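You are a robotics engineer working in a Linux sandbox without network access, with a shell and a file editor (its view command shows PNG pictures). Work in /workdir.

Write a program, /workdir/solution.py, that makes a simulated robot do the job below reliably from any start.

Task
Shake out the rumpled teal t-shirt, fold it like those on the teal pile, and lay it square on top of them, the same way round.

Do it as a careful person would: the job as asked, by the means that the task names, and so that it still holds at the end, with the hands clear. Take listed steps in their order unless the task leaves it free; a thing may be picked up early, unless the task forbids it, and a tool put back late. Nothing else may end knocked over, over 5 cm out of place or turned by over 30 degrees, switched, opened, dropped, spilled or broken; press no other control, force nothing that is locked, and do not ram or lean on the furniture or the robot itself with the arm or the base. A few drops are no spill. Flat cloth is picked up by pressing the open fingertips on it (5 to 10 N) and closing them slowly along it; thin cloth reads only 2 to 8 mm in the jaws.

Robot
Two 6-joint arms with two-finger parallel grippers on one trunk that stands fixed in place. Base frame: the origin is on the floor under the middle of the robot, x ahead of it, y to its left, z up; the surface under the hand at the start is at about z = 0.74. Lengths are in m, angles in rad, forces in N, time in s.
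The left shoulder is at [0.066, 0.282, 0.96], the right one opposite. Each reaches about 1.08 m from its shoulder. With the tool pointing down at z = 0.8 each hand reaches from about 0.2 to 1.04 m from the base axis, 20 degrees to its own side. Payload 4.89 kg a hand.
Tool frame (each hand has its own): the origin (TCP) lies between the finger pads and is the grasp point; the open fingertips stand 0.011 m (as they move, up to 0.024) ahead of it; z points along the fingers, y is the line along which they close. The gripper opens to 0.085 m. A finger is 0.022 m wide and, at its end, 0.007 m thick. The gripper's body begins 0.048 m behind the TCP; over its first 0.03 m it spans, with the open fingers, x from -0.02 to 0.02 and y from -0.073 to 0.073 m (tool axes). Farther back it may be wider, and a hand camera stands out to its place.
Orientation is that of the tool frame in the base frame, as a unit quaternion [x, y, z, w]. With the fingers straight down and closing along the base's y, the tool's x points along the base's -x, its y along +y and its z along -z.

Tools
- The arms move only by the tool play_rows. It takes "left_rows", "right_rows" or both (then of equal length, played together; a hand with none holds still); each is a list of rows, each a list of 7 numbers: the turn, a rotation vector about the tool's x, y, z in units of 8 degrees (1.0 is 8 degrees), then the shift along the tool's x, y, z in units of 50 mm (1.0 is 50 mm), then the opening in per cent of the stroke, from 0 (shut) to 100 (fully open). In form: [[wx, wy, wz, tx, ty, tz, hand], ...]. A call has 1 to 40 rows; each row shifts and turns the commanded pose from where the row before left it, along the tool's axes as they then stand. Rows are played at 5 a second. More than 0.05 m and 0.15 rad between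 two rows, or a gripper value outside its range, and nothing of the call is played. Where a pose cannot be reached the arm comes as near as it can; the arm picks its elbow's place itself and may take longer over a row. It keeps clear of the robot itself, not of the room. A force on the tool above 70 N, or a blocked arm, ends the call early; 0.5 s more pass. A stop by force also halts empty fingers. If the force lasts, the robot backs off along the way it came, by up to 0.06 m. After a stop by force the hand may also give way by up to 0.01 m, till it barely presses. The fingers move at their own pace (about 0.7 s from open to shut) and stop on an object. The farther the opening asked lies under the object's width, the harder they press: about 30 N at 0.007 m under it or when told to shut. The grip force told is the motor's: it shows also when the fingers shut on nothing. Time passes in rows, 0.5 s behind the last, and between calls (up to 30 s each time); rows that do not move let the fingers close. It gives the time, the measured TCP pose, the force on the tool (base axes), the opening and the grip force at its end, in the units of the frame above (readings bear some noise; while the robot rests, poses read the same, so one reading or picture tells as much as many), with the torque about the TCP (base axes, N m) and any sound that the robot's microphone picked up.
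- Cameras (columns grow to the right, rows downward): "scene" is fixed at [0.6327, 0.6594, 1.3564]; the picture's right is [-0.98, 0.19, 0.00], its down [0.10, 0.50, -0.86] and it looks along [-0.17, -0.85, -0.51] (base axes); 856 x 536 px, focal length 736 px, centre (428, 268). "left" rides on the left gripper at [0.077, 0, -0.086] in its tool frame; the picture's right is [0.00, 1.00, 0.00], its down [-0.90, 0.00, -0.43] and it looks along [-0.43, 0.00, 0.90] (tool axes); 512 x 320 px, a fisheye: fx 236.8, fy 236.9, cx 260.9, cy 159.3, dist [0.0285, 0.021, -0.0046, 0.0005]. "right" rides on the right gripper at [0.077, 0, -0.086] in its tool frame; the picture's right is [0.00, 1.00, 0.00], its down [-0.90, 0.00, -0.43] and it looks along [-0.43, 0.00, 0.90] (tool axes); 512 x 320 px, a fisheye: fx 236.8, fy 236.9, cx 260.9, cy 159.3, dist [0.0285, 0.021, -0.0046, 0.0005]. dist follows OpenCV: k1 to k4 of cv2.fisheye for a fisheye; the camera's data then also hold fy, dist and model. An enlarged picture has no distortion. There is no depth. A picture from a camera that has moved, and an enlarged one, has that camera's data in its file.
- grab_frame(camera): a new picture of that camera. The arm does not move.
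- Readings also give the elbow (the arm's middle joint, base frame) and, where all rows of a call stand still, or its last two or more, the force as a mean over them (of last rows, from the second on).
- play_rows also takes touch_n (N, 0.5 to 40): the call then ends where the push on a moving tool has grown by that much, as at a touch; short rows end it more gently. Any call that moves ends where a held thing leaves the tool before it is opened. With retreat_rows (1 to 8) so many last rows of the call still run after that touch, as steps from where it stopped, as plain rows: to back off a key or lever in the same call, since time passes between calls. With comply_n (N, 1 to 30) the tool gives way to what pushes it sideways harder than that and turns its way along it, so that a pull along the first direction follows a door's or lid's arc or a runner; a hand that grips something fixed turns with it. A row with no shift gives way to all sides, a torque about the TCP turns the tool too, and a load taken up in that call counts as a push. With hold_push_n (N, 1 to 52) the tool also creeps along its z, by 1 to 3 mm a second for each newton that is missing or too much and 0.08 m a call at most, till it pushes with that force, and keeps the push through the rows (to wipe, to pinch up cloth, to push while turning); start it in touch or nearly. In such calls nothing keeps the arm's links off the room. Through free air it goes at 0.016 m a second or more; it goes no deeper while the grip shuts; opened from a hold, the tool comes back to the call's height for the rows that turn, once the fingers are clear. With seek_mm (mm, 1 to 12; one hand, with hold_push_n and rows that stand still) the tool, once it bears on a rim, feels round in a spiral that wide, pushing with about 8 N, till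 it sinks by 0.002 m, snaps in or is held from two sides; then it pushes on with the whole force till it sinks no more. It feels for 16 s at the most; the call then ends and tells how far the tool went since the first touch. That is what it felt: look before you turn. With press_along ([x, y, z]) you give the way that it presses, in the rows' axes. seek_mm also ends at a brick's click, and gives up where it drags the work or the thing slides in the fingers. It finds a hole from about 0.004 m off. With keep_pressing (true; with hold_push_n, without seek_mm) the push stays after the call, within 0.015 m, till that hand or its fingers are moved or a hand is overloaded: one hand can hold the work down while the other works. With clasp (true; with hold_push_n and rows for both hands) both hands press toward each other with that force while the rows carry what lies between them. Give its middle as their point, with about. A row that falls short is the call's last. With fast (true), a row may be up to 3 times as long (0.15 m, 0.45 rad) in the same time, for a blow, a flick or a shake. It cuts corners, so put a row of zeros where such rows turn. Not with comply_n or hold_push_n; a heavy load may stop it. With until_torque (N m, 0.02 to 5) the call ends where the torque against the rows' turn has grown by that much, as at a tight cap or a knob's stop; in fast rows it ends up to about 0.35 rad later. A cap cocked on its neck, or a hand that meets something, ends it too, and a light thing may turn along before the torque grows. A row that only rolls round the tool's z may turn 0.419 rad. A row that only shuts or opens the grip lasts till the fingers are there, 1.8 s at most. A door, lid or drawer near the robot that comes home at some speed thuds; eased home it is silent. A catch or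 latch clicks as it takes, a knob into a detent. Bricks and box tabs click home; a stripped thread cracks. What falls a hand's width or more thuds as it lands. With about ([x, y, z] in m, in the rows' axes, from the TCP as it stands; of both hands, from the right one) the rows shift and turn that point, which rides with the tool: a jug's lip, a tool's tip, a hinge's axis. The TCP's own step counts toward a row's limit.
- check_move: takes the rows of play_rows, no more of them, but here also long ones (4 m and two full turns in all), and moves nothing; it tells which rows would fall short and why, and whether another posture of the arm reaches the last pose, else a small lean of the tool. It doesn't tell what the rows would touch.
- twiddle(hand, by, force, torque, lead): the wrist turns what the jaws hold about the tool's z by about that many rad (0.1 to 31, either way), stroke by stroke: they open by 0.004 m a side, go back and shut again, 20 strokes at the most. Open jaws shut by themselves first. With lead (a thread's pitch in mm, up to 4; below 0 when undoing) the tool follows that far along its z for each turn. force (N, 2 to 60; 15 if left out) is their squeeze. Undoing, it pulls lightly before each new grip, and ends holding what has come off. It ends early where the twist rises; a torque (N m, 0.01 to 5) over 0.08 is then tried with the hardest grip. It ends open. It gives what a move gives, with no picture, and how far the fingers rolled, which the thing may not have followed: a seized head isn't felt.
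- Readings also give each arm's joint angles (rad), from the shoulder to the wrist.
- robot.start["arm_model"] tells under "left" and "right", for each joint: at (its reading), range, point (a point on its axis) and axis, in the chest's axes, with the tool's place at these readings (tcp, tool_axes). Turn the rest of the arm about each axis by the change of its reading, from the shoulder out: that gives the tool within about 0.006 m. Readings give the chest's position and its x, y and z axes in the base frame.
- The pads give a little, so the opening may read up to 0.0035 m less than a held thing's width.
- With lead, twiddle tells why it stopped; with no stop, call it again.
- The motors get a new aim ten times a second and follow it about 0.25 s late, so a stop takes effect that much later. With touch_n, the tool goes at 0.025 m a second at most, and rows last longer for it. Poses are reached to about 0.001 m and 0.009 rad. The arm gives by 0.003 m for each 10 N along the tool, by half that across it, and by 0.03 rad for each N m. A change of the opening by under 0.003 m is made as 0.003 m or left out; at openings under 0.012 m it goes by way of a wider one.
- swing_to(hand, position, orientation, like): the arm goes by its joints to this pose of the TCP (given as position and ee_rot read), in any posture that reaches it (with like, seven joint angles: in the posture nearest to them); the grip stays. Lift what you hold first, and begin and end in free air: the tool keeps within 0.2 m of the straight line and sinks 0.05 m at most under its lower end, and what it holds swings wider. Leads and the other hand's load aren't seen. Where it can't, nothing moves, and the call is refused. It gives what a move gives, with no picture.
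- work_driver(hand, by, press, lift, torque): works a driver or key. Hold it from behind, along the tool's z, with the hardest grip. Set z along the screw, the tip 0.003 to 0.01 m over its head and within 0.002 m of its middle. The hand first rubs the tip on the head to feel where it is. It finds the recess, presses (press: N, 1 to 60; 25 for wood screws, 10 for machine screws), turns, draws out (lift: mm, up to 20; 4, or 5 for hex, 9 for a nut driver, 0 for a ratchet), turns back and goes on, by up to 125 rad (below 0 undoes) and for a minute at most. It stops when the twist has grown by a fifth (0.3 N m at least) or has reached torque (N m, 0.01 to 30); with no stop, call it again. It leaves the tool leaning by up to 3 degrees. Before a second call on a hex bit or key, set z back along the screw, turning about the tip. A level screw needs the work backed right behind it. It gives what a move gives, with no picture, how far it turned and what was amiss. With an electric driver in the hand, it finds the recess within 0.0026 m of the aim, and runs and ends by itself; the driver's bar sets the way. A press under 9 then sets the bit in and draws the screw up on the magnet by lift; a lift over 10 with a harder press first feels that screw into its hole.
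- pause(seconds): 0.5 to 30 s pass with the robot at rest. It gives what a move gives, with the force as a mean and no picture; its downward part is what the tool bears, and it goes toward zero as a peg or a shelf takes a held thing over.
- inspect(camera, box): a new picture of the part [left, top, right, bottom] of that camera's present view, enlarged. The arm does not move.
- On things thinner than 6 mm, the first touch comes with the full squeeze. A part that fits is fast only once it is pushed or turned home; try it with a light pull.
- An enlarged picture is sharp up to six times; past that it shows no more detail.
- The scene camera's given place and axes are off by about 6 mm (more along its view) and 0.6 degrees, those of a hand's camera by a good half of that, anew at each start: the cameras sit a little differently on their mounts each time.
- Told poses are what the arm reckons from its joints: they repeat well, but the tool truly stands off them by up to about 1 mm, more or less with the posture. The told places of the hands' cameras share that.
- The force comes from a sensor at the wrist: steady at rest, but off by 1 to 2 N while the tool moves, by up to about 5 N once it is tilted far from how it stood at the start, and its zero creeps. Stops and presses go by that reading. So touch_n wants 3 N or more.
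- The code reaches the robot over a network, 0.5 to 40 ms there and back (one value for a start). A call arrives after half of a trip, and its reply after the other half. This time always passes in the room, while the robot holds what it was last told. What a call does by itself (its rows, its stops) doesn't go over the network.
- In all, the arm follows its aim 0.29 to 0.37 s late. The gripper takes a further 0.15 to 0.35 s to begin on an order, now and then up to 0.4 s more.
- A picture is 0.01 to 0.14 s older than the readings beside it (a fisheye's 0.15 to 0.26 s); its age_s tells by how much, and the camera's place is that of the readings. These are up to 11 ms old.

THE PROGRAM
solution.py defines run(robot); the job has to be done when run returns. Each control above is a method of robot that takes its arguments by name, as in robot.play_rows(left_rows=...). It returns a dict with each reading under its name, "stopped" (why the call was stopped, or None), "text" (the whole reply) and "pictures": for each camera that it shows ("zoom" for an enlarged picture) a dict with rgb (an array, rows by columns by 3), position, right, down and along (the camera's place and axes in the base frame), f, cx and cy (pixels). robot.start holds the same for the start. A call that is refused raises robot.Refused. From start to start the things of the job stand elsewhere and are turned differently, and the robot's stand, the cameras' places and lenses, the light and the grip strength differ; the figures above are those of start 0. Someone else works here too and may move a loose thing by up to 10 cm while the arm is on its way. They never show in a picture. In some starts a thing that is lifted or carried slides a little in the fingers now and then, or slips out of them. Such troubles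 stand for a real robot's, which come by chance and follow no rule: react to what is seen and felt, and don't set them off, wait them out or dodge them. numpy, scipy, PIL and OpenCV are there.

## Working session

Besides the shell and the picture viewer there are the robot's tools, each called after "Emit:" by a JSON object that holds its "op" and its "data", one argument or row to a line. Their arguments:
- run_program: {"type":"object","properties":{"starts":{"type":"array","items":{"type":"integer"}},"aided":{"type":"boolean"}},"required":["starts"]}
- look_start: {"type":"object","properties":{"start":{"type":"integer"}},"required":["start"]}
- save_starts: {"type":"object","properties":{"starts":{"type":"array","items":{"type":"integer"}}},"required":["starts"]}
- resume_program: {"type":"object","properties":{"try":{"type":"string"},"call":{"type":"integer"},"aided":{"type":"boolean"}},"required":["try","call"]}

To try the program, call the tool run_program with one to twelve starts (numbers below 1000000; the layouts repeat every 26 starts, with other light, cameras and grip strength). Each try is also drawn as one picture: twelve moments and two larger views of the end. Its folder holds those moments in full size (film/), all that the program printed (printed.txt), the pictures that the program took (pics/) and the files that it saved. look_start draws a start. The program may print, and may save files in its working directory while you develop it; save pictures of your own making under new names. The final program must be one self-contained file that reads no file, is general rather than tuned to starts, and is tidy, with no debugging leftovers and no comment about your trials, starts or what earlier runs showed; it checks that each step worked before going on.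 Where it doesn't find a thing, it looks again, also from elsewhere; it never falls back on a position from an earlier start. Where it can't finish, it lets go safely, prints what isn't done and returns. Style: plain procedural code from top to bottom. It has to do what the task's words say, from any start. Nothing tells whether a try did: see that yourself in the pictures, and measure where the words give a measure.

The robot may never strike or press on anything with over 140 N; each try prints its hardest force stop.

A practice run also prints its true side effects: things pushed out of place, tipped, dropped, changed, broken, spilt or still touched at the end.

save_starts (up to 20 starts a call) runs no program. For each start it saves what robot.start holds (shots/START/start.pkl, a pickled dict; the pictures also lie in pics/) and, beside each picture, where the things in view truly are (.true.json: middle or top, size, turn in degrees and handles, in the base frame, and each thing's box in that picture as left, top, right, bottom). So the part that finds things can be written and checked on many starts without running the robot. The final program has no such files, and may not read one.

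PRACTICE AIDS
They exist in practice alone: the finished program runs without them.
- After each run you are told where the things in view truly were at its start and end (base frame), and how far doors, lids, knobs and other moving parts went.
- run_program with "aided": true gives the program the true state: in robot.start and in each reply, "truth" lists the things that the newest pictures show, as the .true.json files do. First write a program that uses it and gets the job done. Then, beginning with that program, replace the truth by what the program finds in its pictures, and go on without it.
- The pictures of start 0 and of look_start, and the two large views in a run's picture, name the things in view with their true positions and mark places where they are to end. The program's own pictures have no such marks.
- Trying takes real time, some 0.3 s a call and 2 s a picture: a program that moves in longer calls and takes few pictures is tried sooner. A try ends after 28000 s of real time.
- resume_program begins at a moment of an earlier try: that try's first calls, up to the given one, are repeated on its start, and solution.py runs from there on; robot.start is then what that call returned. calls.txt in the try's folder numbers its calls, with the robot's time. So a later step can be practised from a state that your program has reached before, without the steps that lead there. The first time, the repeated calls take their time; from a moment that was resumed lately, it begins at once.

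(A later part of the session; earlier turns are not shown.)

```bash
cd /workdir && cat new/b_see.py
```

```text
# ---------------------------------------------------------------- seeing

def cell(xy):
    index = np.rint((np.asarray(xy)[:2] - MAP_ORIGIN) / CELL).astype(int)
    return tuple(np.clip(index, 0, np.array(MAP_X.shape) - 1))


def spot(index):
    return np.asarray(index, float) * CELL + MAP_ORIGIN


def disc(radius):
    return cv2.getStructuringElement(cv2.MORPH_ELLIPSE, (2 * round(radius / CELL) + 1,) * 2)


def project(picture, points):
    """The pixels of a hand's fisheye camera that show these points."""
    offset = np.asarray(points, np.float32) - np.float32(picture["position"])
    x, y, z = (offset @ np.float32(picture[axis]) for axis in ("right", "down", "along"))
    radius = np.hypot(x, y) + 1e-9
    angle = np.arctan2(radius, z)
    k, square = np.float32(picture["dist"]), angle * angle
    bent = angle * (1 + square * (k[0] + square * (k[1] + square * (k[2] + square * k[3]))))
    scale = np.where(angle < 1.12, bent / radius, 1e6)
    return np.float32(picture["cx"] + picture["f"] * scale * x), np.float32(picture["cy"] + picture["fy"] * scale * y)


def unhidden(picture, hand):
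    """The pixels that the hand's own gripper does not cover."""
    position, rotation = pose(hand)
    width = now["reading"][hand + "_width"]
    boxes = [((-0.024, 0.024), (-0.078, 0.078), (-0.085, -0.043))]
    for s in (-1, 1):
        boxes.append(((-0.014, 0.014), (s * (width / 2 - 0.003), s * (width / 2 + 0.012)), (-0.03, finger_lead(width) + 0.003)))
        boxes.append(((-0.018, 0.018), (s * (width / 2 - 0.006), s * (width / 2 + 0.03)), (-0.05, finger_lead(width) - 0.034)))
    free = np.zeros(picture["rgb"].shape[:2], np.uint8)
    free[1:-1, 1:-1] = 1
    for box in boxes:
        grid = np.stack(np.meshgrid(*[np.linspace(*span, 4) for span in box]), -1).reshape(-1, 3)
        pixels = np.stack(project(picture, position + rotation.apply(grid)), -1)
        pixels = pixels[np.abs(pixels).max(1) < 5000]
        if len(pixels) > 2:
            cv2.fillConvexPoly(free, cv2.convexHull(np.int32(pixels)), 0)
    return free


def plane_view(picture, hand, z=TOP + 0.004):
    """The picture as a map of the plane at height z, with its colours set against the table's white."""
    columns, rows = project(picture, np.stack([MAP_X, MAP_Y, np.full_like(MAP_X, z)], -1))
    seen = cv2.remap(unhidden(picture, hand), columns, rows, cv2.INTER_NEAREST) > 0
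    rgb = cv2.blur(cv2.remap(picture["rgb"], columns, rows, cv2.INTER_LINEAR), (3, 3)).astype(np.float32) + 3
    top = seen & (MAP_X > table["near"] + 0.03) & (MAP_X < table["far"] - 0.05) & (np.abs(MAP_Y - table["mid"]) < 0.45)
    samples = rgb[top if top.sum() > 500 else seen]
    rgb /= np.median(samples[samples.min(1) >= np.percentile(samples.min(1), 80)], 0)
    r, g, b = np.moveaxis(rgb, -1, 0)
    teal = seen & (g - r > 0.11 * (g + r)) & (b < 1.12 * g)
    distance = np.hypot(MAP_X - picture["position"][0], MAP_Y - picture["position"][1])
    return {"picture": picture, "hand": hand, "seen": seen, "rgb": rgb, "teal": teal,
            "pale": seen & ~teal & (r + g + b > 1.3), "orange": seen & (r > 1.3 * b) & (r > 0.55),
            "weight": np.float32(1 / (1 + (distance / 0.6) ** 2))}


def take_views(hands=HANDS):
    return [plane_view(now["robot"].grab_frame(camera=hand)["pictures"][hand], hand) for hand in hands]


def blobs(mask, least):
    """The mask's parts of more than this area, with their holes filled, the largest first."""
    mask = cv2.morphologyEx(np.uint8(mask), cv2.MORPH_OPEN, np.ones((3, 3), np.uint8))
    mask = cv2.morphologyEx(mask, cv2.MORPH_CLOSE, disc(0.005))
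    contours = sorted(cv2.findContours(mask, cv2.RETR_EXTERNAL, cv2.CHAIN_APPROX_NONE)[0], key=cv2.contourArea)
    return [cv2.drawContours(np.zeros_like(mask), [contour], 0, 1, -1)
            for contour in contours[::-1] if cv2.contourArea(contour) * CELL ** 2 > least]


def outline(mask):
    return spot(max(cv2.findContours(mask, cv2.RETR_EXTERNAL, cv2.CHAIN_APPROX_NONE)[0], key=len)[:, 0, ::-1])


def edge(mask, point, inward, reach=0.06):
    """Where the mask begins on the line through this point."""
    for t in np.arange(-reach, reach, CELL / 2):
        if mask[cell(point + t * inward)]:
            return point + t * inward
    raise RuntimeError("the cloth's edge is not where it was expected")


def way_in(mask, point):
    inside = spot(np.argwhere(mask))
    return unit(inside[np.linalg.norm(inside - point, axis=1) < 0.05].mean(0) - point)


def pattern(near_side, far_side):
    """The outline of a shirt in its frame, with its sides at negative and positive u as given."""
    return np.vstack([NECK + far_side, np.array(NECK + near_side)[::-1] * [-1, 1]])


def folded_pattern():
    """The outline of a folded shirt about its middle."""
    return np.minimum(pattern(FOLDED_SIDE, FOLDED_SIDE), [1, FOLDED_LENGTH]) - [0, FOLDED_LENGTH / 2]


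def resample(polygon, step):
    """Evenly spaced points of a closed line, and its outward normals there."""
    polygon = np.vstack([polygon, polygon[:1]])
    run = np.r_[0, np.cumsum(np.linalg.norm(np.diff(polygon, axis=0), axis=1))]
    points = np.stack([np.interp(np.arange(0, run[-1] - step / 2, step), run, column) for column in polygon.T], 1)
    normals = (np.roll(points, -1, 0) - np.roll(points, 1, 0))[:, ::-1] * [1, -1]
    return points, np.sign(np.sum(points * normals)) * normals / np.linalg.norm(normals, axis=1)[:, None]


def fit(mask, shape):
    """Lay the shape on as much of the mask's outline as will match. Gives the shape's frame, points
    along the shape, and how well each of them is matched (0 to 1; nan beyond the table's edge)."""
    rim, rim_normals = resample(gaussian_filter1d(outline(mask), 2, axis=0, mode="wrap"), 0.005)
    on_table = rim[:, 0] > table["near"] + 0.008
    rim, rim_normals = (rim + CELL / 2 * rim_normals)[on_table], rim_normals[on_table]
    tree = cKDTree(np.c_[rim, 0.02 * rim_normals])
    points, normals = resample(shape, 0.01)
    middle = points.mean(0)
    weights = np.where((points[:, 1] < shape[:, 1].min() + 0.1) & (np.abs(points[:, 0]) < 0.16), 2.0, 1.0)

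    guesses = []
    for angle in np.radians(np.arange(0, 360, 4)):
        turned = axes((0, 0, angle))
        i, j = np.nonzero(normals @ turned @ rim_normals[::2].T > 0.93)
        bins = np.int32((rim[::2][j] - (points[i] - middle) @ turned + [0.5, 1.6]) / 0.012)
        votes = np.bincount(bins[:, 0] * 270 + bins[:, 1], weights[i], 200 * 270).astype(float)
        votes = cv2.GaussianBlur(votes.reshape(200, 270), (3, 3), 0)
        peak = np.array(np.unravel_index(votes.argmax(), votes.shape))
        guesses.append((votes.max(), np.r_[(peak + 0.5) * 0.012 - [0.5, 1.6] - middle @ turned, angle]))

    results = []
    for _, frame in sorted(guesses, key=lambda guess: -guess[0])[:14]:
        for reach in (0.025, 0.02, 0.014, 0.01, 0.01):
            placed = place(frame, points)
            distances, j = tree.query(np.c_[placed, 0.02 * normals @ axes(frame)])
            trust = weights * np.exp(-(distances / reach) ** 2)
            arms, n = placed - placed.mean(0), rim_normals[j]
            slopes = np.c_[n, arms[:, 0] * n[:, 1] - arms[:, 1] * n[:, 0]]
            change = np.linalg.solve(slopes.T @ (slopes * trust[:, None]) + np.diag([0.1, 0.1, 0.01]),
                                     slopes.T @ (trust * ((rim[j] - placed) * n).sum(1)))
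            origin = place(np.r_[placed.mean(0) + change[:2], change[2]], frame[:2] - placed.mean(0))
            frame = np.r_[origin, frame[2] + change[2]]
        hits = np.exp(-(tree.query(np.c_[place(frame, points), 0.02 * normals @ axes(frame)])[0] / 0.014) ** 2)
        results.append((weights @ hits, frame, hits))
    _, frame, hits = max(results, key=lambda result: result[0])
    hits[place(frame, points)[:, 0] < table["near"] + 0.012] = np.nan
    return np.r_[frame[:2], np.radians(wrapped(np.degrees(frame[2])))], points, hits


def share(match, u_range=(-1, 1), v_range=(-1, 1)):
    """How well this part of a fitted shape is matched."""
    _, points, hits = match
    u, v = points.T
    part = hits[(u > min(u_range)) & (u < max(u_range)) & (v > v_range[0]) & (v < v_range[1])]
    return float(np.nanmean(part)) if np.isfinite(part).any() else 0.5


def around_pile(margin):
    u, v = np.moveaxis(local(table["pile"], np.dstack([MAP_X, MAP_Y])), -1, 0)
    return (np.abs(u) < HALF_FOLDED + margin) & (np.abs(v) < FOLDED_LENGTH / 2 + 0.01 + margin)


def find_pile(view, zone=True):
    """The frame of the teal thing in this zone that is shaped like a folded shirt, or None."""
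    footprint = view["teal"] & plane_view(view["picture"], view["hand"], PILE_TOP)["teal"] & zone
    matches = [fit(part, folded_pattern()) for part in blobs(footprint, 0.06)]
    best = max(matches, key=share, default=None)
    return best[0] if best is not None and share(best) > 0.55 else None


def follow_pile(view):
    """Bring the pile's frame up to date, and tell whether it was seen."""
    frame = find_pile(view, around_pile(0.12))
    if frame is None or np.linalg.norm(frame[:2] - table["pile"][:2]) > 0.13:
        return False
    turned = (frame[2] - table["pile"][2] + np.pi / 2) % np.pi - np.pi / 2
    table["pile"] = np.r_[frame[:2], table["pile"][2] + turned]
    return True


def steepest_rise(profile, first, last):
    rise = np.nan_to_num(np.convolve(profile.filled(np.nan), [1, 1, 1, 1, 0, -1, -1, -1, -1], "same"))
    return first + int(np.argmax(rise[first:last]))


def survey():
    """Find the pile and the table's edges."""
    for x, y in ((0.5, 0), (0.56, -0.15), (0.44, 0.15)):
        table.update(near=0.1, far=0.9, mid=y)
        move({hand: (np.array([x, y + 0.25 * SIDE[hand], 1.3]), aim(0, -10), 100) for hand in HANDS}, fast=True)
        views = take_views()
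        table["pile"] = find_pile(views[1])
        if table["pile"] is not None:
            break
    else:
        raise RuntimeError("the pile was not found")
    corners = place(table["pile"], folded_pattern())
    (i0, j0), (i1, j1) = cell(corners.min(0)), cell(corners.max(0) + [0, 0.7])
    hidden = [np.repeat((~view["seen"] | view["teal"])[..., None], 3, -1) for view in views]
    rgb = np.ma.mean(np.ma.array([view["rgb"] for view in views], mask=hidden), 0)
    near = steepest_rise(np.ma.median(rgb[:, j0:j1, 1], 1), max(5, i0 - 32), i0)
    left = steepest_rise(-np.ma.median(rgb[i0:i1, :, 2], 0), j1 - 40, min(j1 + 160, MAP_Y.shape[1] - 5))
    table["near"], table["left"] = spot((near, left))
    table["far"] = table["near"] + TABLE_DEPTH
    table["mid"] = (table["left"] + corners[:, 1].max()) / 2


def find_shirt(views):
    """The shirt's mask, or None."""
    teal, pale = (cv2.GaussianBlur(sum(view[kind] * view["weight"] for view in views), (0, 0), 1.6)
                  for kind in ("teal", "pale"))
    printed = np.any([view["orange"] for view in views], 0) & (MAP_Y < table["left"] - 0.02) & (MAP_X > table["near"] + 0.02)
    zone = ((MAP_X > table["near"] - 0.06) & (MAP_X < table["far"] + 0.02)
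            & (MAP_Y < table["left"] + 0.2) & (MAP_Y > table["pile"][1] - 0.1) & ~around_pile(0.016))
    parts = blobs(((teal > pale + 0.03) | printed) & zone, 0.003)
    return parts[0] if parts else None


def print_area(mask, views):
    inner = cv2.erode(mask, disc(0.02)) > 0
    return max((view["pale"] & inner).sum() for view in views) * CELL ** 2


def look_pose(hand, y=None):
    """A pose high over the table from which the hand's camera takes in its whole depth."""
    y = table["mid"] + 0.22 * SIDE[hand] if y is None else y
    position = np.array([min(table["near"] + 0.2, 0.6), y, 1.32])
    for tilt in range(-10, 40, 2):
        rotation = aim(0, tilt)
        camera = position + rotation.apply([0.077, 0, -0.086])
        nearest = camera[0] + (camera[2] - TOP) * np.tan(np.radians(tilt - 11))
        if fits(hand, position, rotation) and nearest > table["near"] - 0.09:
            break
    return position, rotation, 100


def look():
    """Raise both hands and find the shirt, from other places too if need be."""
    for aside in (0, 0.15, -0.15):
        move({hand: look_pose(hand, table["mid"] + 0.22 * SIDE[hand] + aside) for hand in HANDS}, fast=True)
        views = take_views()
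        follow_pile(views[1])
        mask = find_shirt(views)
        if mask is not None:
            return mask, views
    raise RuntimeError("the shirt was not found")


def glance(hands):
    """The shirt's mask as these hands see it from where they are."""
    mask = find_shirt(take_views(hands))
    if mask is None:
        raise RuntimeError("the shirt is out of sight")
    return mask
```

```bash
cd /workdir && cat new/c_cloth.py
```

```text
# ---------------------------------------------------------------- handling cloth

def tips_at(xy, z, rotation, width):
    """The TCP's position that puts the fingertips, this far apart, about this point at this height."""
    along = rotation.apply([0, 0, 1])
    return at(xy, z + 0.007 * np.hypot(along[0], along[1])) - along * finger_lead(width)


def pinch_options(hand, point, inward, yaw):
    """Poses that have both fingertips on the table and close about along this way."""
    def pose_for(rotation):
        low, high = at(point + 0.015 * inward, TOP + 0.02), at(point + 0.015 * inward, TOP + 0.08)
        return low if fits(hand, low, rotation) and fits(hand, high, rotation, 0.812) else None

    wish = bearing(hand, point) if yaw is None else yaw
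    square = (angle_of(inward) - wish) % 180 - 90 + wish
    tries = [(1.5 * abs(skew) + 0.8 * abs(tilt) + 0.1 * abs(turned - wish), (turned, tilt, turned))
             for skew in range(-50, 51, 10) for tilt in range(-40, 36, 5)
             for turned in square + skew + np.array([-180, 0, 180]) if abs(turned - wish) < 115]
    return cheapest(tries, pose_for)


def pinch_poses(spots, yaws=None):
    options = {hand: [(0, *pose(hand))] for hand in HANDS}
    for hand, (point, inward) in spots.items():
        options[hand] = pinch_options(hand, point, inward, yaws and yaws[hand])
    poses = choose(options)
    return {hand: poses[hand][1] for hand in spots}


def pinch(spots, bite=0.035, margin=0.015, yaws=None, floor=TOP):
    """Pinch cloth off the table and give the grips' places. A spot is a point and the way into the
    cloth from it. One finger comes down `bite` past the point and nearly stays there; the other
    comes down `margin` before it and sweeps the cloth up."""
    rotations = pinch_poses(spots, yaws)
    width = bite + margin
    floor -= 0.0005 * min(now["misses"], 3)
    starts, slides = {}, {}
    for hand, (point, inward) in spots.items():
        closing = rotations[hand].apply([0, 1, 0])[:2]
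        starts[hand] = point + inward * (bite - margin) / 2
        slides[hand] = closing * np.sign(closing @ inward) * 0.4 * width

    def leg(height, ordered, still_open, rows=1):
        return dict({hand: (tips_at(starts[hand] + slides[hand] * (1 - still_open), floor + height, rotation, width * still_open),
                            rotation, 100 * ordered * width / STROKE) for hand, rotation in rotations.items()}, rows=rows)

    move(leg(0.07, 1, 1), fast=True)
    move(leg(0.012, 1, 1, 2), leg(0.0005, 1, 1, 2), leg(0.0002, 0.75, 1), leg(0.0005, 0.5, 0.9),
         leg(0.0005, 0.25, 0.7), leg(0.0005, 0, 0.45), leg(0.001, 0, 0.15), leg(0.001, 0, 0))
    if not all(holds(hand) for hand in spots):
        now["misses"] += 1
        release({hand: -inward for hand, (_, inward) in spots.items()}, 0.02)
        raise RuntimeError("a pinch caught no cloth")
    now["misses"] = 0
    return {hand: starts[hand] + slides[hand] for hand in spots}


def release(ways, run=0.03):
    """Open the hands and draw them off low along these ways, which smooths the pinched cloth."""
    def leg(out, up, opening, rows=1):
        return shifted({hand: at(way * out, up) for hand, way in ways.items()}, opening, rows=rows)

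    move(leg(0, 0, 15), leg(0, 0.002, 30), leg(0.3 * run, 0.004, 30), leg(run, 0.01, 30, 2), leg(run + 0.01, 0.08, 30, 2))


def abreast(span, x, y, height):
    return {hand: np.array([x, y + SIDE[hand] * span / 2, TOP + height]) for hand in HANDS}


def hang(span, x, y, height, closing):
    """Lift the cloth by both grips and bring the hands abreast, with their jaws closing along the
    held edge (closing = 0) or across it (90). Gives the hands' yaws."""
    left, right = fingertips("left"), fingertips("right")
    swing = wrapped(90 - angle_of(left - right))
    before = {hand: yaw_of(hand) for hand in HANDS}
    yaws = {hand: 90 * np.sign(np.clip(before[hand] + swing, -179, 179) + 0.01) if closing else 0 for hand in HANDS}
    middle = ((left + right) / 2 + [x, y, TOP + height]) / 2 + [0, 0, 0.08]
    reach = (np.linalg.norm(left - right) + span) / 4 * np.array([np.sin(np.radians(swing / 2)), np.cos(np.radians(swing / 2)), 0])
    move(shifted({hand: [0, 0, 0.06] for hand in HANDS}),
         carry({hand: middle + SIDE[hand] * reach for hand in HANDS},
               {hand: (before[hand] + yaws[hand]) / 2 for hand in HANDS}, 0, 10, step=0.08),
         carry(abreast(span, x, y, height), yaws, 0, 15, step=0.08), fast=True)
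    return yaws


def shake(span, x, y, height, yaws):
    ahead, back = (carry(abreast(span, x + out, y, height), yaws, 0, 15, rows=2) for out in (0.13, 0))
    move(ahead, back, ahead, back, dict(back, rows=3), fast=True)


def tighten(most):
    """Draw the hands apart until the held edge is taut, and give their distance."""
    now["reading"] = now["robot"].pause(seconds=0.5)
    move(shifted({hand: [0, SIDE[hand] * most / 2, 0] for hand in HANDS}, step=0.004), touch_n=4)
    if not all(holds(hand) for hand in HANDS):
        raise RuntimeError("the cloth slipped")
    return fingertips("left")[1] - fingertips("right")[1] - 0.004


def touch_down_x(end, drop):
    """Where cloth that hangs this far must meet the table, to lie straight when the hands end at `end`."""
    return max(end - drop - 0.12, 0.25)


def lay_away(span, y, drop, end, yaws):
    """Lay the hanging cloth on the table, moving away from the robot, and let go."""
    start = fingertips("left")[0]
    lead = np.clip(end - start - drop, 0, 0.08)
    last = choose({hand: carry_options(hand, tip, yaws[hand], 0, 0) for hand, tip in abreast(span, end + 0.025, y, 0.013).items()})
    tilt = max(np.degrees(np.arccos(-rotation.apply([0, 0, 1])[2])) for _, rotation in last.values())
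    move(carry(abreast(span, start + 0.08 + lead, y, drop - 0.04), yaws, 0, 15, step=0.07),
         carry(abreast(span, end - 0.04, y, 0.06), yaws, 0, tilt, step=0.07),
         carry(abreast(span, end, y, 0.013), yaws, 0, tilt, rows=2), fast=True)
    release({hand: np.array([1.0, 0]) if yaws[hand] else np.array([0.0, SIDE[hand]]) for hand in HANDS}, 0.025)


# ---------------------------------------------------------------- shaking the shirt out

def loose_corner(mask, views):
    """A corner to begin with: a heap's farthest tip, or else a sleeve that sticks out at one side."""
    solid = blobs(mask & ~np.any([view["pale"] for view in views], 0), 0.003)
    rim = outline(solid[0] if solid else mask)
    reach = np.min([np.linalg.norm(rim - shoulder_of(hand)[:2], axis=1) for hand in HANDS], 0)
    rim = rim[(rim[:, 0] > table["near"] + 0.02) & (rim[:, 0] < table["far"] - 0.16) & (reach < 0.95)]
    if not len(rim):
        raise RuntimeError("the shirt is out of reach")
    out = rim - spot(np.argwhere(mask).mean(0))
    if mask.sum() * CELL ** 2 < 0.11:
        return rim[np.argmax(np.linalg.norm(out, axis=1) - 0.3 * out[:, 0])]
    return min((rim[np.argmax(out @ [-0.5, 0.87 * s])] for s in (1, -1)), key=lambda corner: corner[0])


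def trail(hand):
    """Shake the shirt by one hand and trail it along the table. Gives what was its lowest point, the
    way into the cloth there, and that point's distance from the grip."""
    other, s = OTHER[hand], SIDE[hand]
    x = max(table["near"] + 0.17, 0.5)
    y = s * max(s * table["mid"] - 0.2, 0.42 - np.sqrt(0.8 ** 2 - (x - 0.06) ** 2))
    top, end = np.array([x, y, TOP + 0.83]), np.array([x, y + 0.58 * s, TOP + 0.27])
    aside = (np.array([0.45, table["mid"] - 0.55 * s, 1.15]), aim(), 100)
    rise = max(0.0, TOP + 0.36 - pose(hand)[0][2])
    if holds(other):
        move(shifted({hand: [0, 0, rise]}), dict(shifted({hand: [0, 0, rise + 0.06]}, rows=3), **{other: (None, None, 100)}), fast=True)
        rise = 0
    high, low = (carry({hand: top - [0, 0, dip]}, {hand: bearing(hand, top)}, bearing(hand, top), 60, rows=2) for dip in (0, 0.13))
    move(dict(shifted({hand: [0, 0, 0.7 * rise]}), **{other: aside}), high, low, high, high, fast=True)
    move(carry({hand: end}, {hand: bearing(hand, end)}, bearing(hand, end) - 20 * s, 40, step=0.085),
         {other: look_pose(other, y - 0.1 * s)}, fast=True)
    while True:
        mask = glance([other])
        rim, grip = outline(mask), fingertips(hand)
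        tip = rim[np.argmin(rim[:, 1] * s)]
        run = np.linalg.norm(tip - grip[:2])
        if run > 0.36 or grip[2] < TOP + 0.16:
            return tip, way_in(mask, tip), run + 0.65 * (grip[2] - TOP) + 0.02
        move(shifted({hand: [0, 0.13 * s, -0.14]}))


def spread_by_corners(hand):
    """Pass the held shirt from lowest point to lowest point, and lay it out by two far corners."""
    for _ in range(3):
        tip, inward, size = trail(hand)
        hand = OTHER[hand]
        pinch({hand: (tip, inward)})
        if size > 0.66:
            break
    span, end = min(size - 0.05, 0.73), min(table["far"] - 0.14, 0.98)
    x = touch_down_x(end, 0.44)
    yaws = hang(span, x, table["mid"], 0.51, 0)
    shake(span, x, table["mid"], 0.51, yaws)
    lay_away(span, table["mid"], 0.47, end, yaws)


def shoulder_spots(mask, match):
    """A spot on each shoulder, as far out as it lies free."""
    frame, down = match[0], axes(match[0])[1]
    spots = []
    for s in (1, -1):
        free = 0.1
        while free < 0.21 and share(match, (s * (free - 0.01), s * (free + 0.02)), (-1, 0.09)) > 0.35:
            free += 0.01
        u = np.clip(free - 0.04, 0.1, 0.16)
        spots.append((edge(mask, place(frame, (s * u, 0.45 * (u - 0.075))), down, 0.03), down))
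    return sorted(spots, key=lambda one: -one[0][1])


def collar_y():
    """Where the collar is to lie when the shirt lies across in front of the robot."""
    return max(place(table["pile"], folded_pattern())[:, 1].max() + 0.06, -0.43)


def spread_by_shoulders(mask, match):
    """Shake the shirt by its shoulders, change the left hand to the hem's right corner, and lay the
    shirt out by that side, which puts its collar to the right."""
    spots = shoulder_spots(mask, match)
    try:
        pinch_poses(dict(zip(HANDS, spots)))
    except RuntimeError:
        spots.reverse()
    grips = pinch(dict(zip(HANDS, spots)), bite=0.03)
    span = np.linalg.norm(grips["left"] - grips["right"])
    y, hem_x, end = min(table["mid"] + 0.15, 0.2), max(table["near"] + 0.07, 0.36), min(table["far"] - 0.17, 0.97)
    yaws = hang(span, hem_x - 0.07, y, 0.67, 90)
    shake(span, hem_x - 0.07, y, 0.67, yaws)
    move(carry(abreast(span, hem_x + 0.07, y, 0.6), yaws, 0, 20, step=0.07),
         carry(abreast(span, end, y, 0.72 - (end - hem_x)), yaws, 0, 30, step=0.07), fast=True)
    move({"left": (None, None, 100), "rows": 3},
         dict(carry({"right": fingertips("right") + [-0.03, -0.2, 0]}, yaws, 0, 30), left=look_pose("left", y - 0.05), step=0.08), fast=True)

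    mask = glance(["left"])
    rim = outline(mask)
    rim = rim[(rim[:, 0] > table["near"] + 0.02) & (rim[:, 0] < max(rim[:, 0].min(), table["near"]) + 0.14)]
    corner = rim[np.argmin(rim @ [0.7, 0.7])]
    pinch({"left": (corner, way_in(mask, corner))})

    end = min(table["far"] - 0.14, 1.01)
    x, y = touch_down_x(end, 0.55), collar_y() + 0.355
    yaws = hang(0.52, x, y, 0.6, 0)
    shake(0.52, x, y, 0.6, yaws)
    lay_away(tighten(0.14), y, 0.55, end, yaws)


def turn_over(mask, match, offset):
    """Lift the shirt along a line this far from its middle, on its near side, and lay it down the other
    way up. What lay beyond that line ends folded on top, along the far edge."""
    frame = match[0]
    across, down = axes(frame)
    seam = place(frame, (-HALF_BODY, LENGTH - 0.05))
    seam_u = local(frame, edge(mask, seam, across))[0] if seam[0] > table["near"] + 0.02 else -HALF_BODY
    hem_u = np.clip(seam_u + HALF_BODY, -0.015, 0.03) - offset
    shoulder = edge(mask, place(frame, (-offset, 0.04)), down) + 0.018 * down
    hem = edge(mask, place(frame, (hem_u, LENGTH)), -down) - 0.016 * down
    grips = pinch({"left": (hem, across), "right": (shoulder, across)}, 0.02, 0.02, {"left": -90, "right": 90})
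    span = np.linalg.norm(grips["left"] - grips["right"])
    drop, end = offset + 0.365, min(table["far"] - 0.14, 0.83 + offset)
    y = collar_y() + 0.055 + span / 2
    yaws = hang(span - 0.008, touch_down_x(end, drop), y, drop + 0.04, 90)
    lay_away(tighten(0.06), y, drop, end, yaws)


# ---------------------------------------------------------------- folding

def fold_near_side(mask, match):
    """Draw the shirt toward the robot by its near cuff and hem corner, and fold that side in."""
    frame = match[0]
    across, down = axes(frame)
    sleeve_u = max(-0.33, (table["near"] + 0.03 - place(frame, (0, 0.14))[0]) / across[0])
    cuff = edge(mask, place(frame, (sleeve_u, 0.65 * -sleeve_u - 0.075)), down)
    hem_v = local(frame, edge(mask, place(frame, (-0.18, LENGTH)), -down))[1]
    corner = edge(mask, place(frame, (-HALF_BODY, hem_v - 0.016)), across)
    creases = {hand: local(frame, edge(mask, place(frame, (HALF_FOLDED, v)), -across))[0] - 2 * HALF_FOLDED
               for hand, v in (("right", 0.12), ("left", hem_v - 0.07))}
    grips = pinch({"right": (cuff, down), "left": (corner, across)}, bite=0.024, yaws={"right": 0, "left": 90})
    yaws = {hand: yaw_of(hand) for hand in HANDS}
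    wanted = np.clip(0.48, table["near"] + 0.03, table["near"] + 0.22)
    pull = across * min(0, wanted - place(frame, [(-HALF_FOLDED, 0), (-HALF_FOLDED, LENGTH)])[:, 0].min())
    shortfall = {"right": 0.035, "left": 0.005}

    def over(part, **pace):
        tips = {}
        for hand, grip in grips.items():
            arm = creases[hand] - local(frame, grip)[0]
            height = 0.012 + 0.006 * part + 0.85 * arm * (1 - abs(2 * part - 1))
            tips[hand] = at(grip + pull + across * part * (2 * arm - shortfall[hand]), TOP + height)
        return carry(tips, yaws, angle_of(-across), 50 * part, **pace)

    move(shifted({hand: [0, 0, 0.008] for hand in HANDS}), over(0, step=0.03), *[over(part, rows=3) for part in (0.25, 0.5, 0.75, 1)])
    release({hand: across for hand in HANDS})


def fold_collar_over(mask, match):
    """Lift the collar end by its corners, see where the hem has come to lie, and lay the collar past it."""
    frame = match[0]
    across, down = axes(frame)
    spots = {}
    for hand, s in (("left", -1), ("right", 1)):
        side = edge(mask, place(frame, (s * HALF_FOLDED, 0.08)), -s * across)
        spots[hand] = edge(mask, side - s * 0.022 * across - 0.055 * down, down), down
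    grips = pinch(spots, bite=0.032, yaws={"left": 0, "right": 0})
    yaws = {hand: yaw_of(hand) for hand in HANDS}
    held = {hand: local(frame, grip) for hand, grip in grips.items()}
    middle = (held["left"] + held["right"]) / 2
    held = {hand: (uv - middle) * [1.015, 1] for hand, uv in held.items()}

    far_x = place(frame, (HALF_FOLDED, LENGTH))[0]
    hem_y = np.sqrt(1.06 ** 2 - (far_x - 0.02 - shoulder_of("right")[0]) ** 2) + shoulder_of("right")[1] - 0.075
    back = max(0, place(frame, (0, LENGTH))[1] - hem_y)
    for_lift = [(0.05, 0.08), (LENGTH - 0.46 - middle[1] - back, 0.27)]
    move(*[carry({hand: at(place(frame, middle + held[hand] + [0, ahead]), TOP + height) for hand in HANDS}, yaws, 0, 0, step=0.04)
           for ahead, height in for_lift])

    mask = glance(HANDS)
    hem = np.mean([edge(mask, place(frame, (u, LENGTH - back)), -down, 0.12) for u in (-0.08, 0.08)], 0)
    sides = [edge(mask, hem - 0.06 * down + s * HALF_FOLDED * across, -s * across) for s in (-1, 1)]
    hem = np.r_[np.mean(sides, 0) + 0.06 * down, frame[2]]
    path = [(-0.26, 0.28, 10), (-0.075, 0.27, 20), (0.01, 0.15, 30), (0.04, 0.07, 40), (0.052, 0.025, 45)]
    move(*[carry({hand: at(place(hem, held[hand] * [1, -1] + [middle[0], past]), TOP + height) for hand in HANDS},
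                 yaws, angle_of(-down), tilt, step=0.04) for past, height, tilt in path])
    release({hand: down for hand in HANDS})


def folded_frame(mask):
    """The frame about the middle of the folded shirt, and its width and length."""
    frame = fit(mask, folded_pattern())[0]
    if np.cos(frame[2]) > 0:
        frame[2] += np.pi
    frame[2] %= 2 * np.pi
    across, down = axes(frame)
    sides = [np.mean([local(frame, edge(mask, place(frame, (s * HALF_FOLDED, v)), -s * across))[0] for v in (-0.1, 0, 0.1)]) for s in (-1, 1)]
    ends = [np.mean([local(frame, edge(mask, place(frame, (u, s * FOLDED_LENGTH / 2)), -s * down, 0.09))[1] for u in (-0.075, 0.075)]) for s in (-1, 1)]
    return np.r_[place(frame, (np.mean(sides), np.mean(ends))), frame[2]], sides[1] - sides[0], ends[1] - ends[0]


def overhang(mask, frame, half_width, first_v, last_v):
    """How far the mask sticks out of this rectangle."""
    u, v = local(frame, outline(mask)).T
    return max(np.abs(u).max() - half_width, first_v - v.min(), v.max() - last_v)


def next_step(stage):
    """Look at the shirt, check that the last step worked, take the step that is due and name its result."""
    for hand in HANDS:
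        if holds(hand):
            spread_by_corners(hand)
            return "spread"
    mask, views = look()
    face_up = print_area(mask, views) > 0.0004

    if stage == "folded" and face_up:
        frame, width, length = folded_frame(mask)
        if (abs(width - 2 * HALF_FOLDED) < 0.03 and abs(length - FOLDED_LENGTH) < 0.04
                and overhang(mask, frame, width / 2, -length / 2, length / 2) < 0.03):
            return "checked"
    if stage == "both sides in":
        match = fit(mask, pattern(FOLDED_SIDE, FOLDED_SIDE))
        if abs(match[0][2]) < 0.3 and share(match) > 0.6 and overhang(mask, match[0], HALF_FOLDED, 0, LENGTH) < 0.025:
            fold_collar_over(mask, match)
            return "folded"
    if stage == "far side in" and not face_up:
        match = fit(mask, pattern(OPEN_SIDE, FOLDED_SIDE))
        if (abs(match[0][2]) < 0.3 and near_side_flat(match) and share(match, (-1, -0.24)) > 0.3
                and share(match, (0.1, 1)) > 0.5):
            fold_near_side(mask, match)
            return "both sides in"

    match = fit(mask, pattern(OPEN_SIDE, OPEN_SIDE))
    neck_free = share(match, (-0.11, 0.11), (-1, 0.05)) > 0.65
    if neck_free and abs(match[0][2]) < 0.5 and near_side_flat(match):
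        turn_over(mask, match, 0.153 if face_up else 0.175)
        return "far side in" if face_up else "spread"
    if neck_free:
        spread_by_shoulders(mask, match)
        return "spread"
    corner = loose_corner(mask, views)
    hand = "left" if corner[1] > table["mid"] - 0.05 else "right"
    pinch({hand: (corner, way_in(mask, corner))}, bite=0.05, margin=0.01)
    spread_by_corners(hand)
    return "spread"


def near_side_flat(match):
    return (share(match, (-0.2, -0.08), (-1, 0.08)) > 0.5 and share(match, (-0.25, -0.2), (0.4, 0.66)) > 0.4
            and share(match, (-0.22, -0.05), (0.65, 1)) > 0.4)
```

```bash
cd /workdir && cat new/d_pile.py new/dev.py
```

```text
# ---------------------------------------------------------------- the pile

def beside(hand, pile, side, clear, height, along=0.0):
    """The open hand upright at one long side of the pile, both fingers along it."""
    across = axes(pile)[0]
    rotation = aim(angle_of(-side * across), 6, np.degrees(pile[2]) - 180)
    tips = at(place(pile, (side * (HALF_FOLDED + 0.011 + clear), along)), TOP + 0.004 + height)
    return tips - rotation.apply([0, 0, finger_lead(STROKE)]), rotation, 100


def at_sides(sides, pile, clear, height=0.0, **pace):
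    """A leg with these hands at these sides of the pile; two hands stand a little staggered."""
    stagger = 0.035 * (len(sides) - 1)
    return dict({hand: beside(hand, pile, side, clear, height, -stagger * side) for hand, side in sides.items()}, **pace)


def come_down_beside(sides):
    move(at_sides(sides, table["pile"], 0.03, 0.085), fast=True)
    move(at_sides(sides, table["pile"], 0.03, 0.05))
    move(at_sides(sides, table["pile"], 0.03, step=0.005), touch_n=10)
    if now["reading"]["stopped"]:
        move(shifted({hand: [0, 0, 0.06] for hand in sides}))
        raise RuntimeError("a hand came down on something beside the pile")


def look_at_pile(hand, y):
    """Look down on the pile from over this y and see that it stands where it should."""
    move({h: look_pose(h, y + 0.5 * SIDE[h] * (h != hand)) for h in HANDS}, fast=True)
    view = take_views([hand])[0]
    if not follow_pile(view):
        raise RuntimeError("the pile is not where it should be")
    return view


def push_pile(y):
    """Slide the pile sideways with the right hand."""
    goal = np.r_[table["pile"][0], y, table["pile"][2]]
    sides = {"right": -np.sign(y - table["pile"][1])}
    come_down_beside(sides)
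    move(at_sides(sides, table["pile"], 0, rows=3), at_sides(sides, goal, 0, step=0.02))
    table["pile"] = goal
    move(at_sides(sides, goal, 0.02, rows=2), at_sides(sides, goal, 0.03, 0.085))


def turn_pile(goal):
    """Hold the pile between both hands and slide and turn it to this frame."""
    start = table["pile"]
    come_down_beside(SIDE)
    move(at_sides(SIDE, start, 0.004, rows=4))
    for clear in np.arange(0.001, -0.013, -0.0015):
        move(at_sides(SIDE, start, clear))
        if min(np.linalg.norm(now["reading"][hand + "_wrist_force"][:2]) for hand in HANDS) > 5:
            break
    for parts in np.linspace(0, 1, 19)[1:].reshape(3, -1):
        move(*[at_sides(SIDE, start + (goal - start) * part, clear) for part in parts])
        table["pile"] = start + (goal - start) * parts[-1]
    move(at_sides(SIDE, goal, 0.02, rows=2), at_sides(SIDE, goal, 0.025, 0.085))


def bring_pile(frame, length):
    """Set the pile the same way round as the folded shirt, just beyond the shirt's fold."""
    goal = np.r_[place(frame, (0, length / 2 + 0.05 + FOLDED_LENGTH / 2)), frame[2]]
    if goal[1] - 0.06 > table["pile"][1] + 0.01:
        push_pile(goal[1] - 0.06)
        look_at_pile("right", table["pile"][1])
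    turn_pile(goal)


def draw_onto_pile(y):
    """Pinch the shirt's fold with both hands and draw the shirt along onto the pile."""
    mask = find_shirt([look_at_pile("left", y)])
    if mask is None:
        raise RuntimeError("the folded shirt was not found")
    frame, width, length = folded_frame(mask)
    down = axes(frame)[1]
    spots = {hand: (edge(mask, place(frame, (SIDE[hand] * (width / 2 - 0.03), length / 2)), -down), -down) for hand in HANDS}
    grips = pinch(spots, 0.033, 0.017, {"left": 0, "right": 0}, TOP + 0.002)
    turned = np.degrees(table["pile"][2] - frame[2])
    yaws = {hand: yaw_of(hand) + turned for hand in HANDS}
    ends = {hand: place(table["pile"], local(frame, grip) * [1.01, 1]) for hand, grip in grips.items()}

    def along(part, height, **pace):
        tips = {hand: at(grips[hand] + (ends[hand] - grips[hand]) * part, PILE_TOP + height) for hand in HANDS}
        return carry(tips, yaws, angle_of(-down), 20 * part, **pace)

    move(along(0.04, 0.022, rows=3), *[along(part, 0.022, step=0.025) for part in (0.33, 0.66, 0.97)], along(1, 0.012, rows=2))
    release({hand: axes(table["pile"])[1] for hand in HANDS}, 0.025)


def return_pile(home):
    """Turn and slide the pile back to where it stood."""
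    look_at_pile("right", table["pile"][1])
    if abs(table["pile"][2] - home[2]) > 0.1:
        turn_pile(np.r_[home[0], max(table["pile"][1], home[1]), home[2]])
        look_at_pile("right", table["pile"][1])
    if abs(table["pile"][1] - home[1]) > 0.01:
        push_pile(home[1])
        look_at_pile("right", home[1])


# ---------------------------------------------------------------- the job

def fold_shirt():
    stage, trouble = "heaped", "it did not come out neat"
    for _ in range(24):
        try:
            stage = next_step(stage)
        except RuntimeError as error:
            trouble = error
        if stage == "checked":
            return
    raise RuntimeError(f"the shirt is not folded: {trouble}")


def stack_shirt():
    frame, _, length = folded_frame(glance(HANDS))
    home = table["pile"]
    bring_pile(frame, length)
    draw_onto_pile(place(frame, (0, length / 2))[1])
    return_pile(home)


def let_go():
    """Put down whatever is still held and take both hands clear."""
    holding = [hand for hand in HANDS if holds(hand)]
    if holding:
        move(shifted({hand: [0, 0, min(0, TOP + 0.1 - pose(hand)[0][2])] for hand in holding}))
    move(shifted({hand: [0, 0, 0] for hand in HANDS}, 50), shifted({hand: [0, 0, 0.05] for hand in HANDS}))
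    move({hand: look_pose(hand) for hand in HANDS})


def run(robot):
    now.update(robot=robot, reading=robot.start, opening={hand: 100 for hand in HANDS}, misses=0)
    try:
        survey()
        fold_shirt()
        stack_shirt()
    except (RuntimeError, robot.Refused) as trouble:
        print("Not done:", trouble)
        let_go()


# ======== dev only
import time as _time, pickle as _pickle, sys as _sys, traceback as _tb
_D={'n':0,'t0':_time.time(),'T':None,'limit':330}
def say(*a):
    with open('log.txt','a') as f: print(*a,file=f)
def _who():
    f=_sys._getframe(2); names=[]
    while f and len(names)<3:
        if f.f_code.co_name not in ('move','wrapper','<listcomp>','call'): names.append(f.f_code.co_name)
        f=f.f_back
    return '<'.join(names[:2])
class _Stop(BaseException): pass
class _Spy:
    def __init__(s,robot): s.robot=robot; s.start=robot.start; s.Refused=robot.Refused
    def __getattr__(s,name):
        def call(**kw):
            r=getattr(s.robot,name)(**kw); _D['n']+=1
            for t in (r.get('truth') or []):
                if 'neck' in t: _D['T']=t
            if 'left_position' in r:
                n=max(len(kw.get(h+'_rows',[])) for h in HANDS)
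                o=f"{_D['n']:3d} {_who()}[{n}] t={r['clock']} R{_time.time()-_D['t0']:.0f}"
                for h in HANDS: o+=f" | {h[0]} {np.round(r[h+'_position'],3).tolist()} F{r[h+'_wrist_force']} w{r[h+'_width']}"
                say(o)
                if r['stopped']: say('      STOP',r['stopped'][:110])
                for l in r['text'].split('\n'):
                    if not l.startswith(('clock','left_','right_','chest','left joints','right joints','stopped in','stops so far')): say('      >',l[:200])
                if r['clock']>_D['limit']: now['reading']=r; raise _Stop()
            return r
        return call
def _snap():
    if not _D.get('mock'): now['robot'].grab_frame(camera='scene')
def _wrap(name,before=None,after=None,show=False):
    inner=globals()[name]
    def wrapper(*a,**k):
        if before: before(*a,**k)
        try: out=inner(*a,**k)
        except RuntimeError as e:
            if show: say('!!',name,e)
            raise
        if after: after(out,*a,**k)
        return out
    globals()[name]=wrapper
def _dump(views,*a,**k):
    if _D.get('mock'): return
    _pickle.dump(dict(pics={v['hand']:v['picture'] for v in views},reading={k:v for k,v in now['reading'].items() if k not in('pictures','arm_model')},T=_D['T'],table=dict(table)),open(f"{_D['n']:03d}_look.pkl",'wb'))
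    if _D['T']: say('      T',_D['n'],_D['T']['own_corners'],_D['T']['neck'],_D['T']['lies_open'])
def _fit(out,mask,shape):
    if shape[:,1].min()<-0.1: say('   fit folded',np.round(out[0],3),round(share(out),2)); return
    say('   fit',len(shape),np.round(out[0],3),'all %.2f neck %.2f'%(share(out),share(out,(-.11,.11),(-1,.05))),*['| sh %.2f sl %.2f seam %.2f hem %.2f'%(share(out,(s*.08,s*.2),(-1,.08)),share(out,(s*.24,s)),share(out,(s*.14,s*.25),(.4,.66)),share(out,(s*.05,s*.22),(.65,1))) for s in (-1,1)])
_wrap('take_views',after=_dump); _wrap('fit',after=_fit)
for _n in ('survey',): _wrap(_n,after=lambda *a:say(table),show=True)
for _n in ('print_area','folded_frame','overhang','tighten','trail'): _wrap(_n,after=lambda out,*a,_n=_n,**k:say('  ',_n,out))
_wrap('pinch',before=lambda spots,*a,**k:say('   pinch',{h:(np.round(p,3).tolist(),round(angle_of(d))) for h,(p,d) in spots.items()}),after=lambda *a,**k:say('   yaws',[round(yaw_of(h)) for h in HANDS]))
_wrap('release',before=lambda *a,**k:_snap())
_wrap('lay_away',before=lambda *a,**k:_snap())
for _n in ('spread_by_corners','spread_by_shoulders','turn_over','fold_near_side','fold_collar_over','bring_pile','draw_onto_pile','return_pile'): _wrap(_n,before=lambda *a,_n=_n,**k:say('==',_n,_D['n'],[x for x in a if isinstance(x,(float,str))]))
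_wrap('next_step',after=lambda out,*a:say('->',out),show=True); _wrap('stack_shirt',show=True)
_run=run
def run(robot):
    _D['t0']=_time.time(); _D['n']=0
    try: _main(_Spy(robot))
    except _Stop: say('time is up')
    except Exception: say(_tb.format_exc()); raise
_main=_run
```

```bash
cd /workdir && ls runs tmp shots | head -150; ls runs/008_start*/ | head -60; nproc
```

```text
runs:
003_start6
004_start6
005_start10
005_start12
005_start14
005_start6
006_start1
006_start10
006_start13
006_start14
006_start17
006_start19
006_start20
006_start22
006_start25
006_start3
006_start6
006_start9
007_start13
007_start17
007_start22
007_start3
007_start6
007_start9
008_start0
008_start13
008_start17
008_start22
008_start3
008_start6
009_start0
009_start13
009_start17
009_start22
009_start3
009_start6
010_start13
011_start13
012_start13
013_start6
014_start13
015_start13
016_start6
017_start13

shots:
0
1
10
11
12
13
14
15
16
17
18
19
2
20
21
22
23
24
25
3
4
5
6
7
8
9

tmp:
a.png
m1.png
m2.png
mock.py
mock5.py
mock6.py
mont.py
ov.py
pics.py
sheet.py
t1.py
t2.py
t3.py
t4.py
t5.py
t6.py
vis.py
runs/008_start0/:
003_look.pkl
008_look.pkl
010_look.pkl
016_look.pkl
024_look.pkl
035_look.pkl
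calls.txt
film
film.png
log.txt
pics
printed.txt
solution.py

runs/008_start13/:
003_look.pkl
008_look.pkl
014_look.pkl
022_look.pkl
calls.txt
film
film.png
log.txt
pics
printed.txt
solution.py

runs/008_start17/:
003_look.pkl
008_look.pkl
016_look.pkl
027_look.pkl
calls.txt
film
film.png
log.txt
pics
printed.txt
solution.py

runs/008_start22/:
003_look.pkl
008_look.pkl
010_look.pkl
016_look.pkl
024_look.pkl
calls.txt
film
film.png
log.txt
pics
printed.txt
solution.py

runs/008_start3/:
003_look.pkl
008_look.pkl
014_look.pkl
022_look.pkl
2
```

```bash
cd /workdir && cat tmp/mock.py tmp/sheet.py tmp/pics.py; cat tmp/ov.py
```

```text
import sys,os,pickle
src=open('/workdir/solution.py').read(); os.makedirs('/tmp/mock',exist_ok=True); os.chdir('/tmp/mock')
exec(src)
class Mock:
    class Refused(Exception): pass
    def __init__(s):
        s.p={h:np.array([0.55,0.3*SIDE[h],1.08]) for h in HANDS}; s.R={h:aim() for h in HANDS}; s.g={h:100 for h in HANDS}; s.t=0; s.start=s.reply(); s.bad=[]
    def reply(s):
        r=dict(clock=round(s.t,1),stopped=None,text='clock',pictures={'scene':0,'left':0,'right':0})
        for h in HANDS: r.update({h+'_position':s.p[h].tolist(),h+'_ee_rot':s.R[h].as_quat().tolist(),h+'_width':max(0.004,s.g[h]*0.00085),h+'_grasp_force':0,h+'_wrist_force':[0,0,0]})
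        return r
    def play_rows(s,fast=False,**kw):
        n=max(len(kw.get(h+'_rows',[])) for h in HANDS)
        for i in range(n):
            for h in HANDS:
                if h+'_rows' not in kw: continue
                row=np.array(kw[h+'_rows'][i]); k=3 if fast else 1
                assert np.linalg.norm(row[3:6])*0.05<=0.05*k+1e-9 and np.linalg.norm(row[:3])*np.radians(8)<=0.15*k+1e-9 and 0<=row[6]<=100,row
                s.p[h]=s.p[h]+s.R[h].apply(row[3:6]*0.05); s.R[h]=s.R[h]*Rot.from_rotvec(row[:3]*np.radians(8)); s.g[h]=row[6]
                _,d,q=joints(h,s.p[h],s.R[h])
                body=s.p[h]+s.R[h].apply([[0,0,-0.06],[0,0,-0.3],[0.04,0,-0.086]])
                if d>0.817 or d<0.17 or q<0.2 or body[:,0].max()>W.get('far',9)-0.12: s.bad.append((S['n']+1,h[0],np.round(s.p[h],2).tolist(),round(d,3),round(q,2)))
            g=gap(*[skeleton(h,s.p[h],s.R[h]) for h in HANDS])
            if g<0.125: s.bad.append((S['n']+1,'gap',round(g,3)))
        s.t+=0.2*n+0.5; return s.reply()
    def grab_frame(s,camera): return s.reply()
    def pause(s,seconds): s.t+=seconds; return s.reply()
def scene(E,mid,poly,printed):
    teal=np.zeros(GX.shape,np.uint8); cv2.fillPoly(teal,[np.int32([cell(p)[::-1] for p in poly])],1)
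    y=mid-0.565; teal[(GX>E+0.064)&(GX<E+0.43)&(np.abs(GY-y)<0.145)]=1
    rgb=np.ones(GX.shape+(3,),np.float32); rgb[GX<E]=0.4; rgb[GY>mid+0.42]=(0.7,0.5,0.3); rgb[teal>0]=(0.2,0.4,0.35)
    spots=[(E+0.25,y)]+([np.mean(poly,0)] if printed else [])
    for c in spots:
        k=np.hypot(GX-c[0],GY-c[1])<0.035; rgb[k]=(0.9,0.6,0.4); teal[k]=0
    return [(teal>0,teal==0,rgb,np.ones(GX.shape,bool))]*2
def trial(E,mid,side,script):
    S.clear(); W.clear(); it=iter(script(E,mid,side))
    globals()['views']=lambda *a,**k:scene(E,mid,*next(it))
    globals()['dump']=lambda *a,**k:None
    if os.path.exists('log.txt'): os.remove('log.txt')
    m=Mock(); run(m); print(E,mid,side,'t',round(m.t),'calls',S['n'],'left',len(list(it)),m.bad[:6])
def script(E,mid,side):
    c=np.array([E+0.25,mid]); a=side*np.pi/2
    def lying(x,folded=(),ang=None):
        ang=(0 if side>0 else np.pi) if ang is None else ang
        f=np.r_[0.0,0,ang]; f[:2]=np.array([x,mid])-place(f,(0,0.33)); return f
    yield c+[[-.1,-.1],[.1,-.1],[.12,.1],[-.13,.12]],False
    x=max(E+0.17,0.5); yield np.array([[x,mid-0.15],[x+0.1,mid+0.1],[x,mid+0.3],[x-0.1,mid+0.1]]),False
    x1=min(max(E+0.02,0.36)+0.54,E+0.56,0.98)
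    P=pattern(); A=np.array([0.228,0.66])*[-side,1]; C=np.array([0.365,0.161])*[side,1]
    d=(A-C)*side; f=np.r_[0,0,np.pi/2-np.arctan2(d[1],d[0])]; f[:2]=np.array([x1,mid])-place(f,(A+C)/2)
    q=place(f,resample(P,0.01)[0]); yield q[q[:,0]<x1+0.01],False
    f=lying(max(E-0.1,0.3)+0.21); yield place(f,P),False
    yield place(f,P),True
    f=lying(max(E+0.02,0.3)+0.143); yield place(f,pattern((-side,))),False
    yield place(f,pattern((1,-1))),False
    yield place(f,np.minimum(pattern((1,-1)),[1,DEEP])),False
    yield c+[[-.1,-.1],[.1,-.1],[.12,.1],[-.13,.12]],False
if __name__=='__main__':
    for E,mid in [(0.44,0.12),(0.44,-0.17),(0.54,0.03),(0.49,0.19),(0.29,-0.02),(0.19,0.17)]:
        for side in (1,-1): trial(E,mid,side,script)
import pickle,sys,glob,os
exec(open('src/lib0.py').read()); exec(open('src/see.py').read())
SH=float(os.environ.get("SH",0))
def tile(f,scale=0.8,marks=True):
    d=pickle.load(open(f,'rb')); S['r']=d['r']; w=d['W']
    if 'mid' not in w: return None
    acc=0;n=0
    for h,p in d['pics'].items():
        img,ok=top_view(p,h); c=np.exp(-((GY-p['position'][1])/0.2)**2*0.5)+1e-6; wt=ok*c**3; acc=acc+img*wt[...,None]; n=n+wt
    im=np.uint8(acc/(n[...,None]+1e-30)).copy()
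    im=np.uint8(np.clip(255*(im/np.percentile(im[im>0],90)*0.9)**0.75,0,255))
    if d['T'] and marks:
        for k,q in enumerate(d['T']['own_corners']+[d['T']['neck']]):
            cv2.circle(im,cell(q)[::-1],4,[(255,0,0),(255,120,0),(0,0,255),(0,160,255),(255,0,255)][k],-1 if q[2]<0.78 else 1)
    i0,j0=cell((w['near']-0.1,w["mid"]-0.5-SH)); im=im[max(i0,0):i0+320,max(j0,0):j0+400][::-1,::-1]
    o=np.zeros((320,400,3),np.uint8); o[-im.shape[0]:,-im.shape[1]:]=im
    o=cv2.resize(o,None,fx=scale,fy=scale,interpolation=cv2.INTER_AREA); cv2.putText(o,f.split('/')[-2][9:]+':'+f.split('/')[-1][:3],(2,14),0,0.5,(255,0,0),1)
    return o
if __name__=='__main__':
    run=sys.argv[1]; sl=eval('np.s_['+sys.argv[2]+']'); scale=float(sys.argv[3]); rows=[]
    for d in sorted(glob.glob(f'runs/{run}_start*')):
        if len(sys.argv)>4 and d.split('start')[1] not in sys.argv[4:]: continue
        rows.append([t for t in (tile(f,scale) for f in sorted(glob.glob(d+'/*_look.pkl'))[sl]) if t is not None])
    n=max(map(len,rows)); z=[t for r in rows for t in r][0]*0
    cv2.imwrite('tmp/m1.png',np.vstack([np.hstack(r+[z]*(n-len(r))) for r in rows])[:,:,::-1])
import sys,cv2,numpy as np,glob
sc=float(sys.argv[1]); c=int(sys.argv[2]); ts=[]
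for a in sys.argv[3:]:
    run,st,*ns=a.split(':')
    for n in ns:
        for f in sorted(glob.glob(f'runs/{run}_start{st}/pics/{int(n):03d}_*.png')):
            im=cv2.imread(f); im=cv2.resize(im,(int(856*sc),int(536*sc)),interpolation=cv2.INTER_AREA); cv2.putText(im,f'{st}:{n}',(3,16),0,0.6,(0,0,255),2); ts.append(im)
ts+=[ts[0]*0]*(-len(ts)%c)
cv2.imwrite('tmp/m2.png',np.vstack([np.hstack(ts[i:i+c]) for i in range(0,len(ts),c)]))
import pickle,sys,glob,os
for n in ('lib0','see','fit'): exec(open(f'src/{n}.py').read())
exec(open('tmp/sheet.py').read().split("if __name__")[0].split("exec(open('src/see.py').read())")[1])
def load(fn):
    d=pickle.load(open(fn,'rb')); S['r']=d['r']; W.clear(); W.update(d['W']); vs=[]
    for h,p in d['pics'].items():
        img,ok=top_view(p,h); vs.append((*classify(img,ok),ok))
    return d,vs
def px(p,k):
    i0,j0=cell((W['near']-0.1,W['mid']-0.5)); i0=max(i0,0)
    return int(round((399.5-((p[1]-Y0)/RES-j0))*k)),int(round((319.5-((p[0]-X0)/RES-i0))*k))
if __name__=='__main__':
    k=float(sys.argv[1]); ts=[]
    for a in sys.argv[2:]:
        run,st,n,*fo=a.split(':'); fn=f'runs/{run}_start{st}/{int(n):03d}_look.pkl'
        im=tile(fn,k); d,vs=load(fn); m=shirt_mask(vs); f,q,hit=fit(m,pattern([int(x) for x in fo]))
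        for p in outline(m)[::2]: cv2.circle(im,px(p,k),0,(0,0,255),-1)
        for w,g in zip(place(f,q),hit): cv2.circle(im,px(w,k),1,(255,int(255*g),0),-1)
        if d['T']: print(a,np.round(local(f,np.array(d['T']['own_corners']+[d['T']['neck']])[:,:2]),3).tolist())
        ts.append(im)
    c=2 if k>1 else 3
    ts+=[ts[0]*0]*(-len(ts)%c)
    cv2.imwrite('tmp/m1.png',np.vstack([np.hstack(ts[i:i+c]) for i in range(0,len(ts),c)])[:,:,::-1])
```

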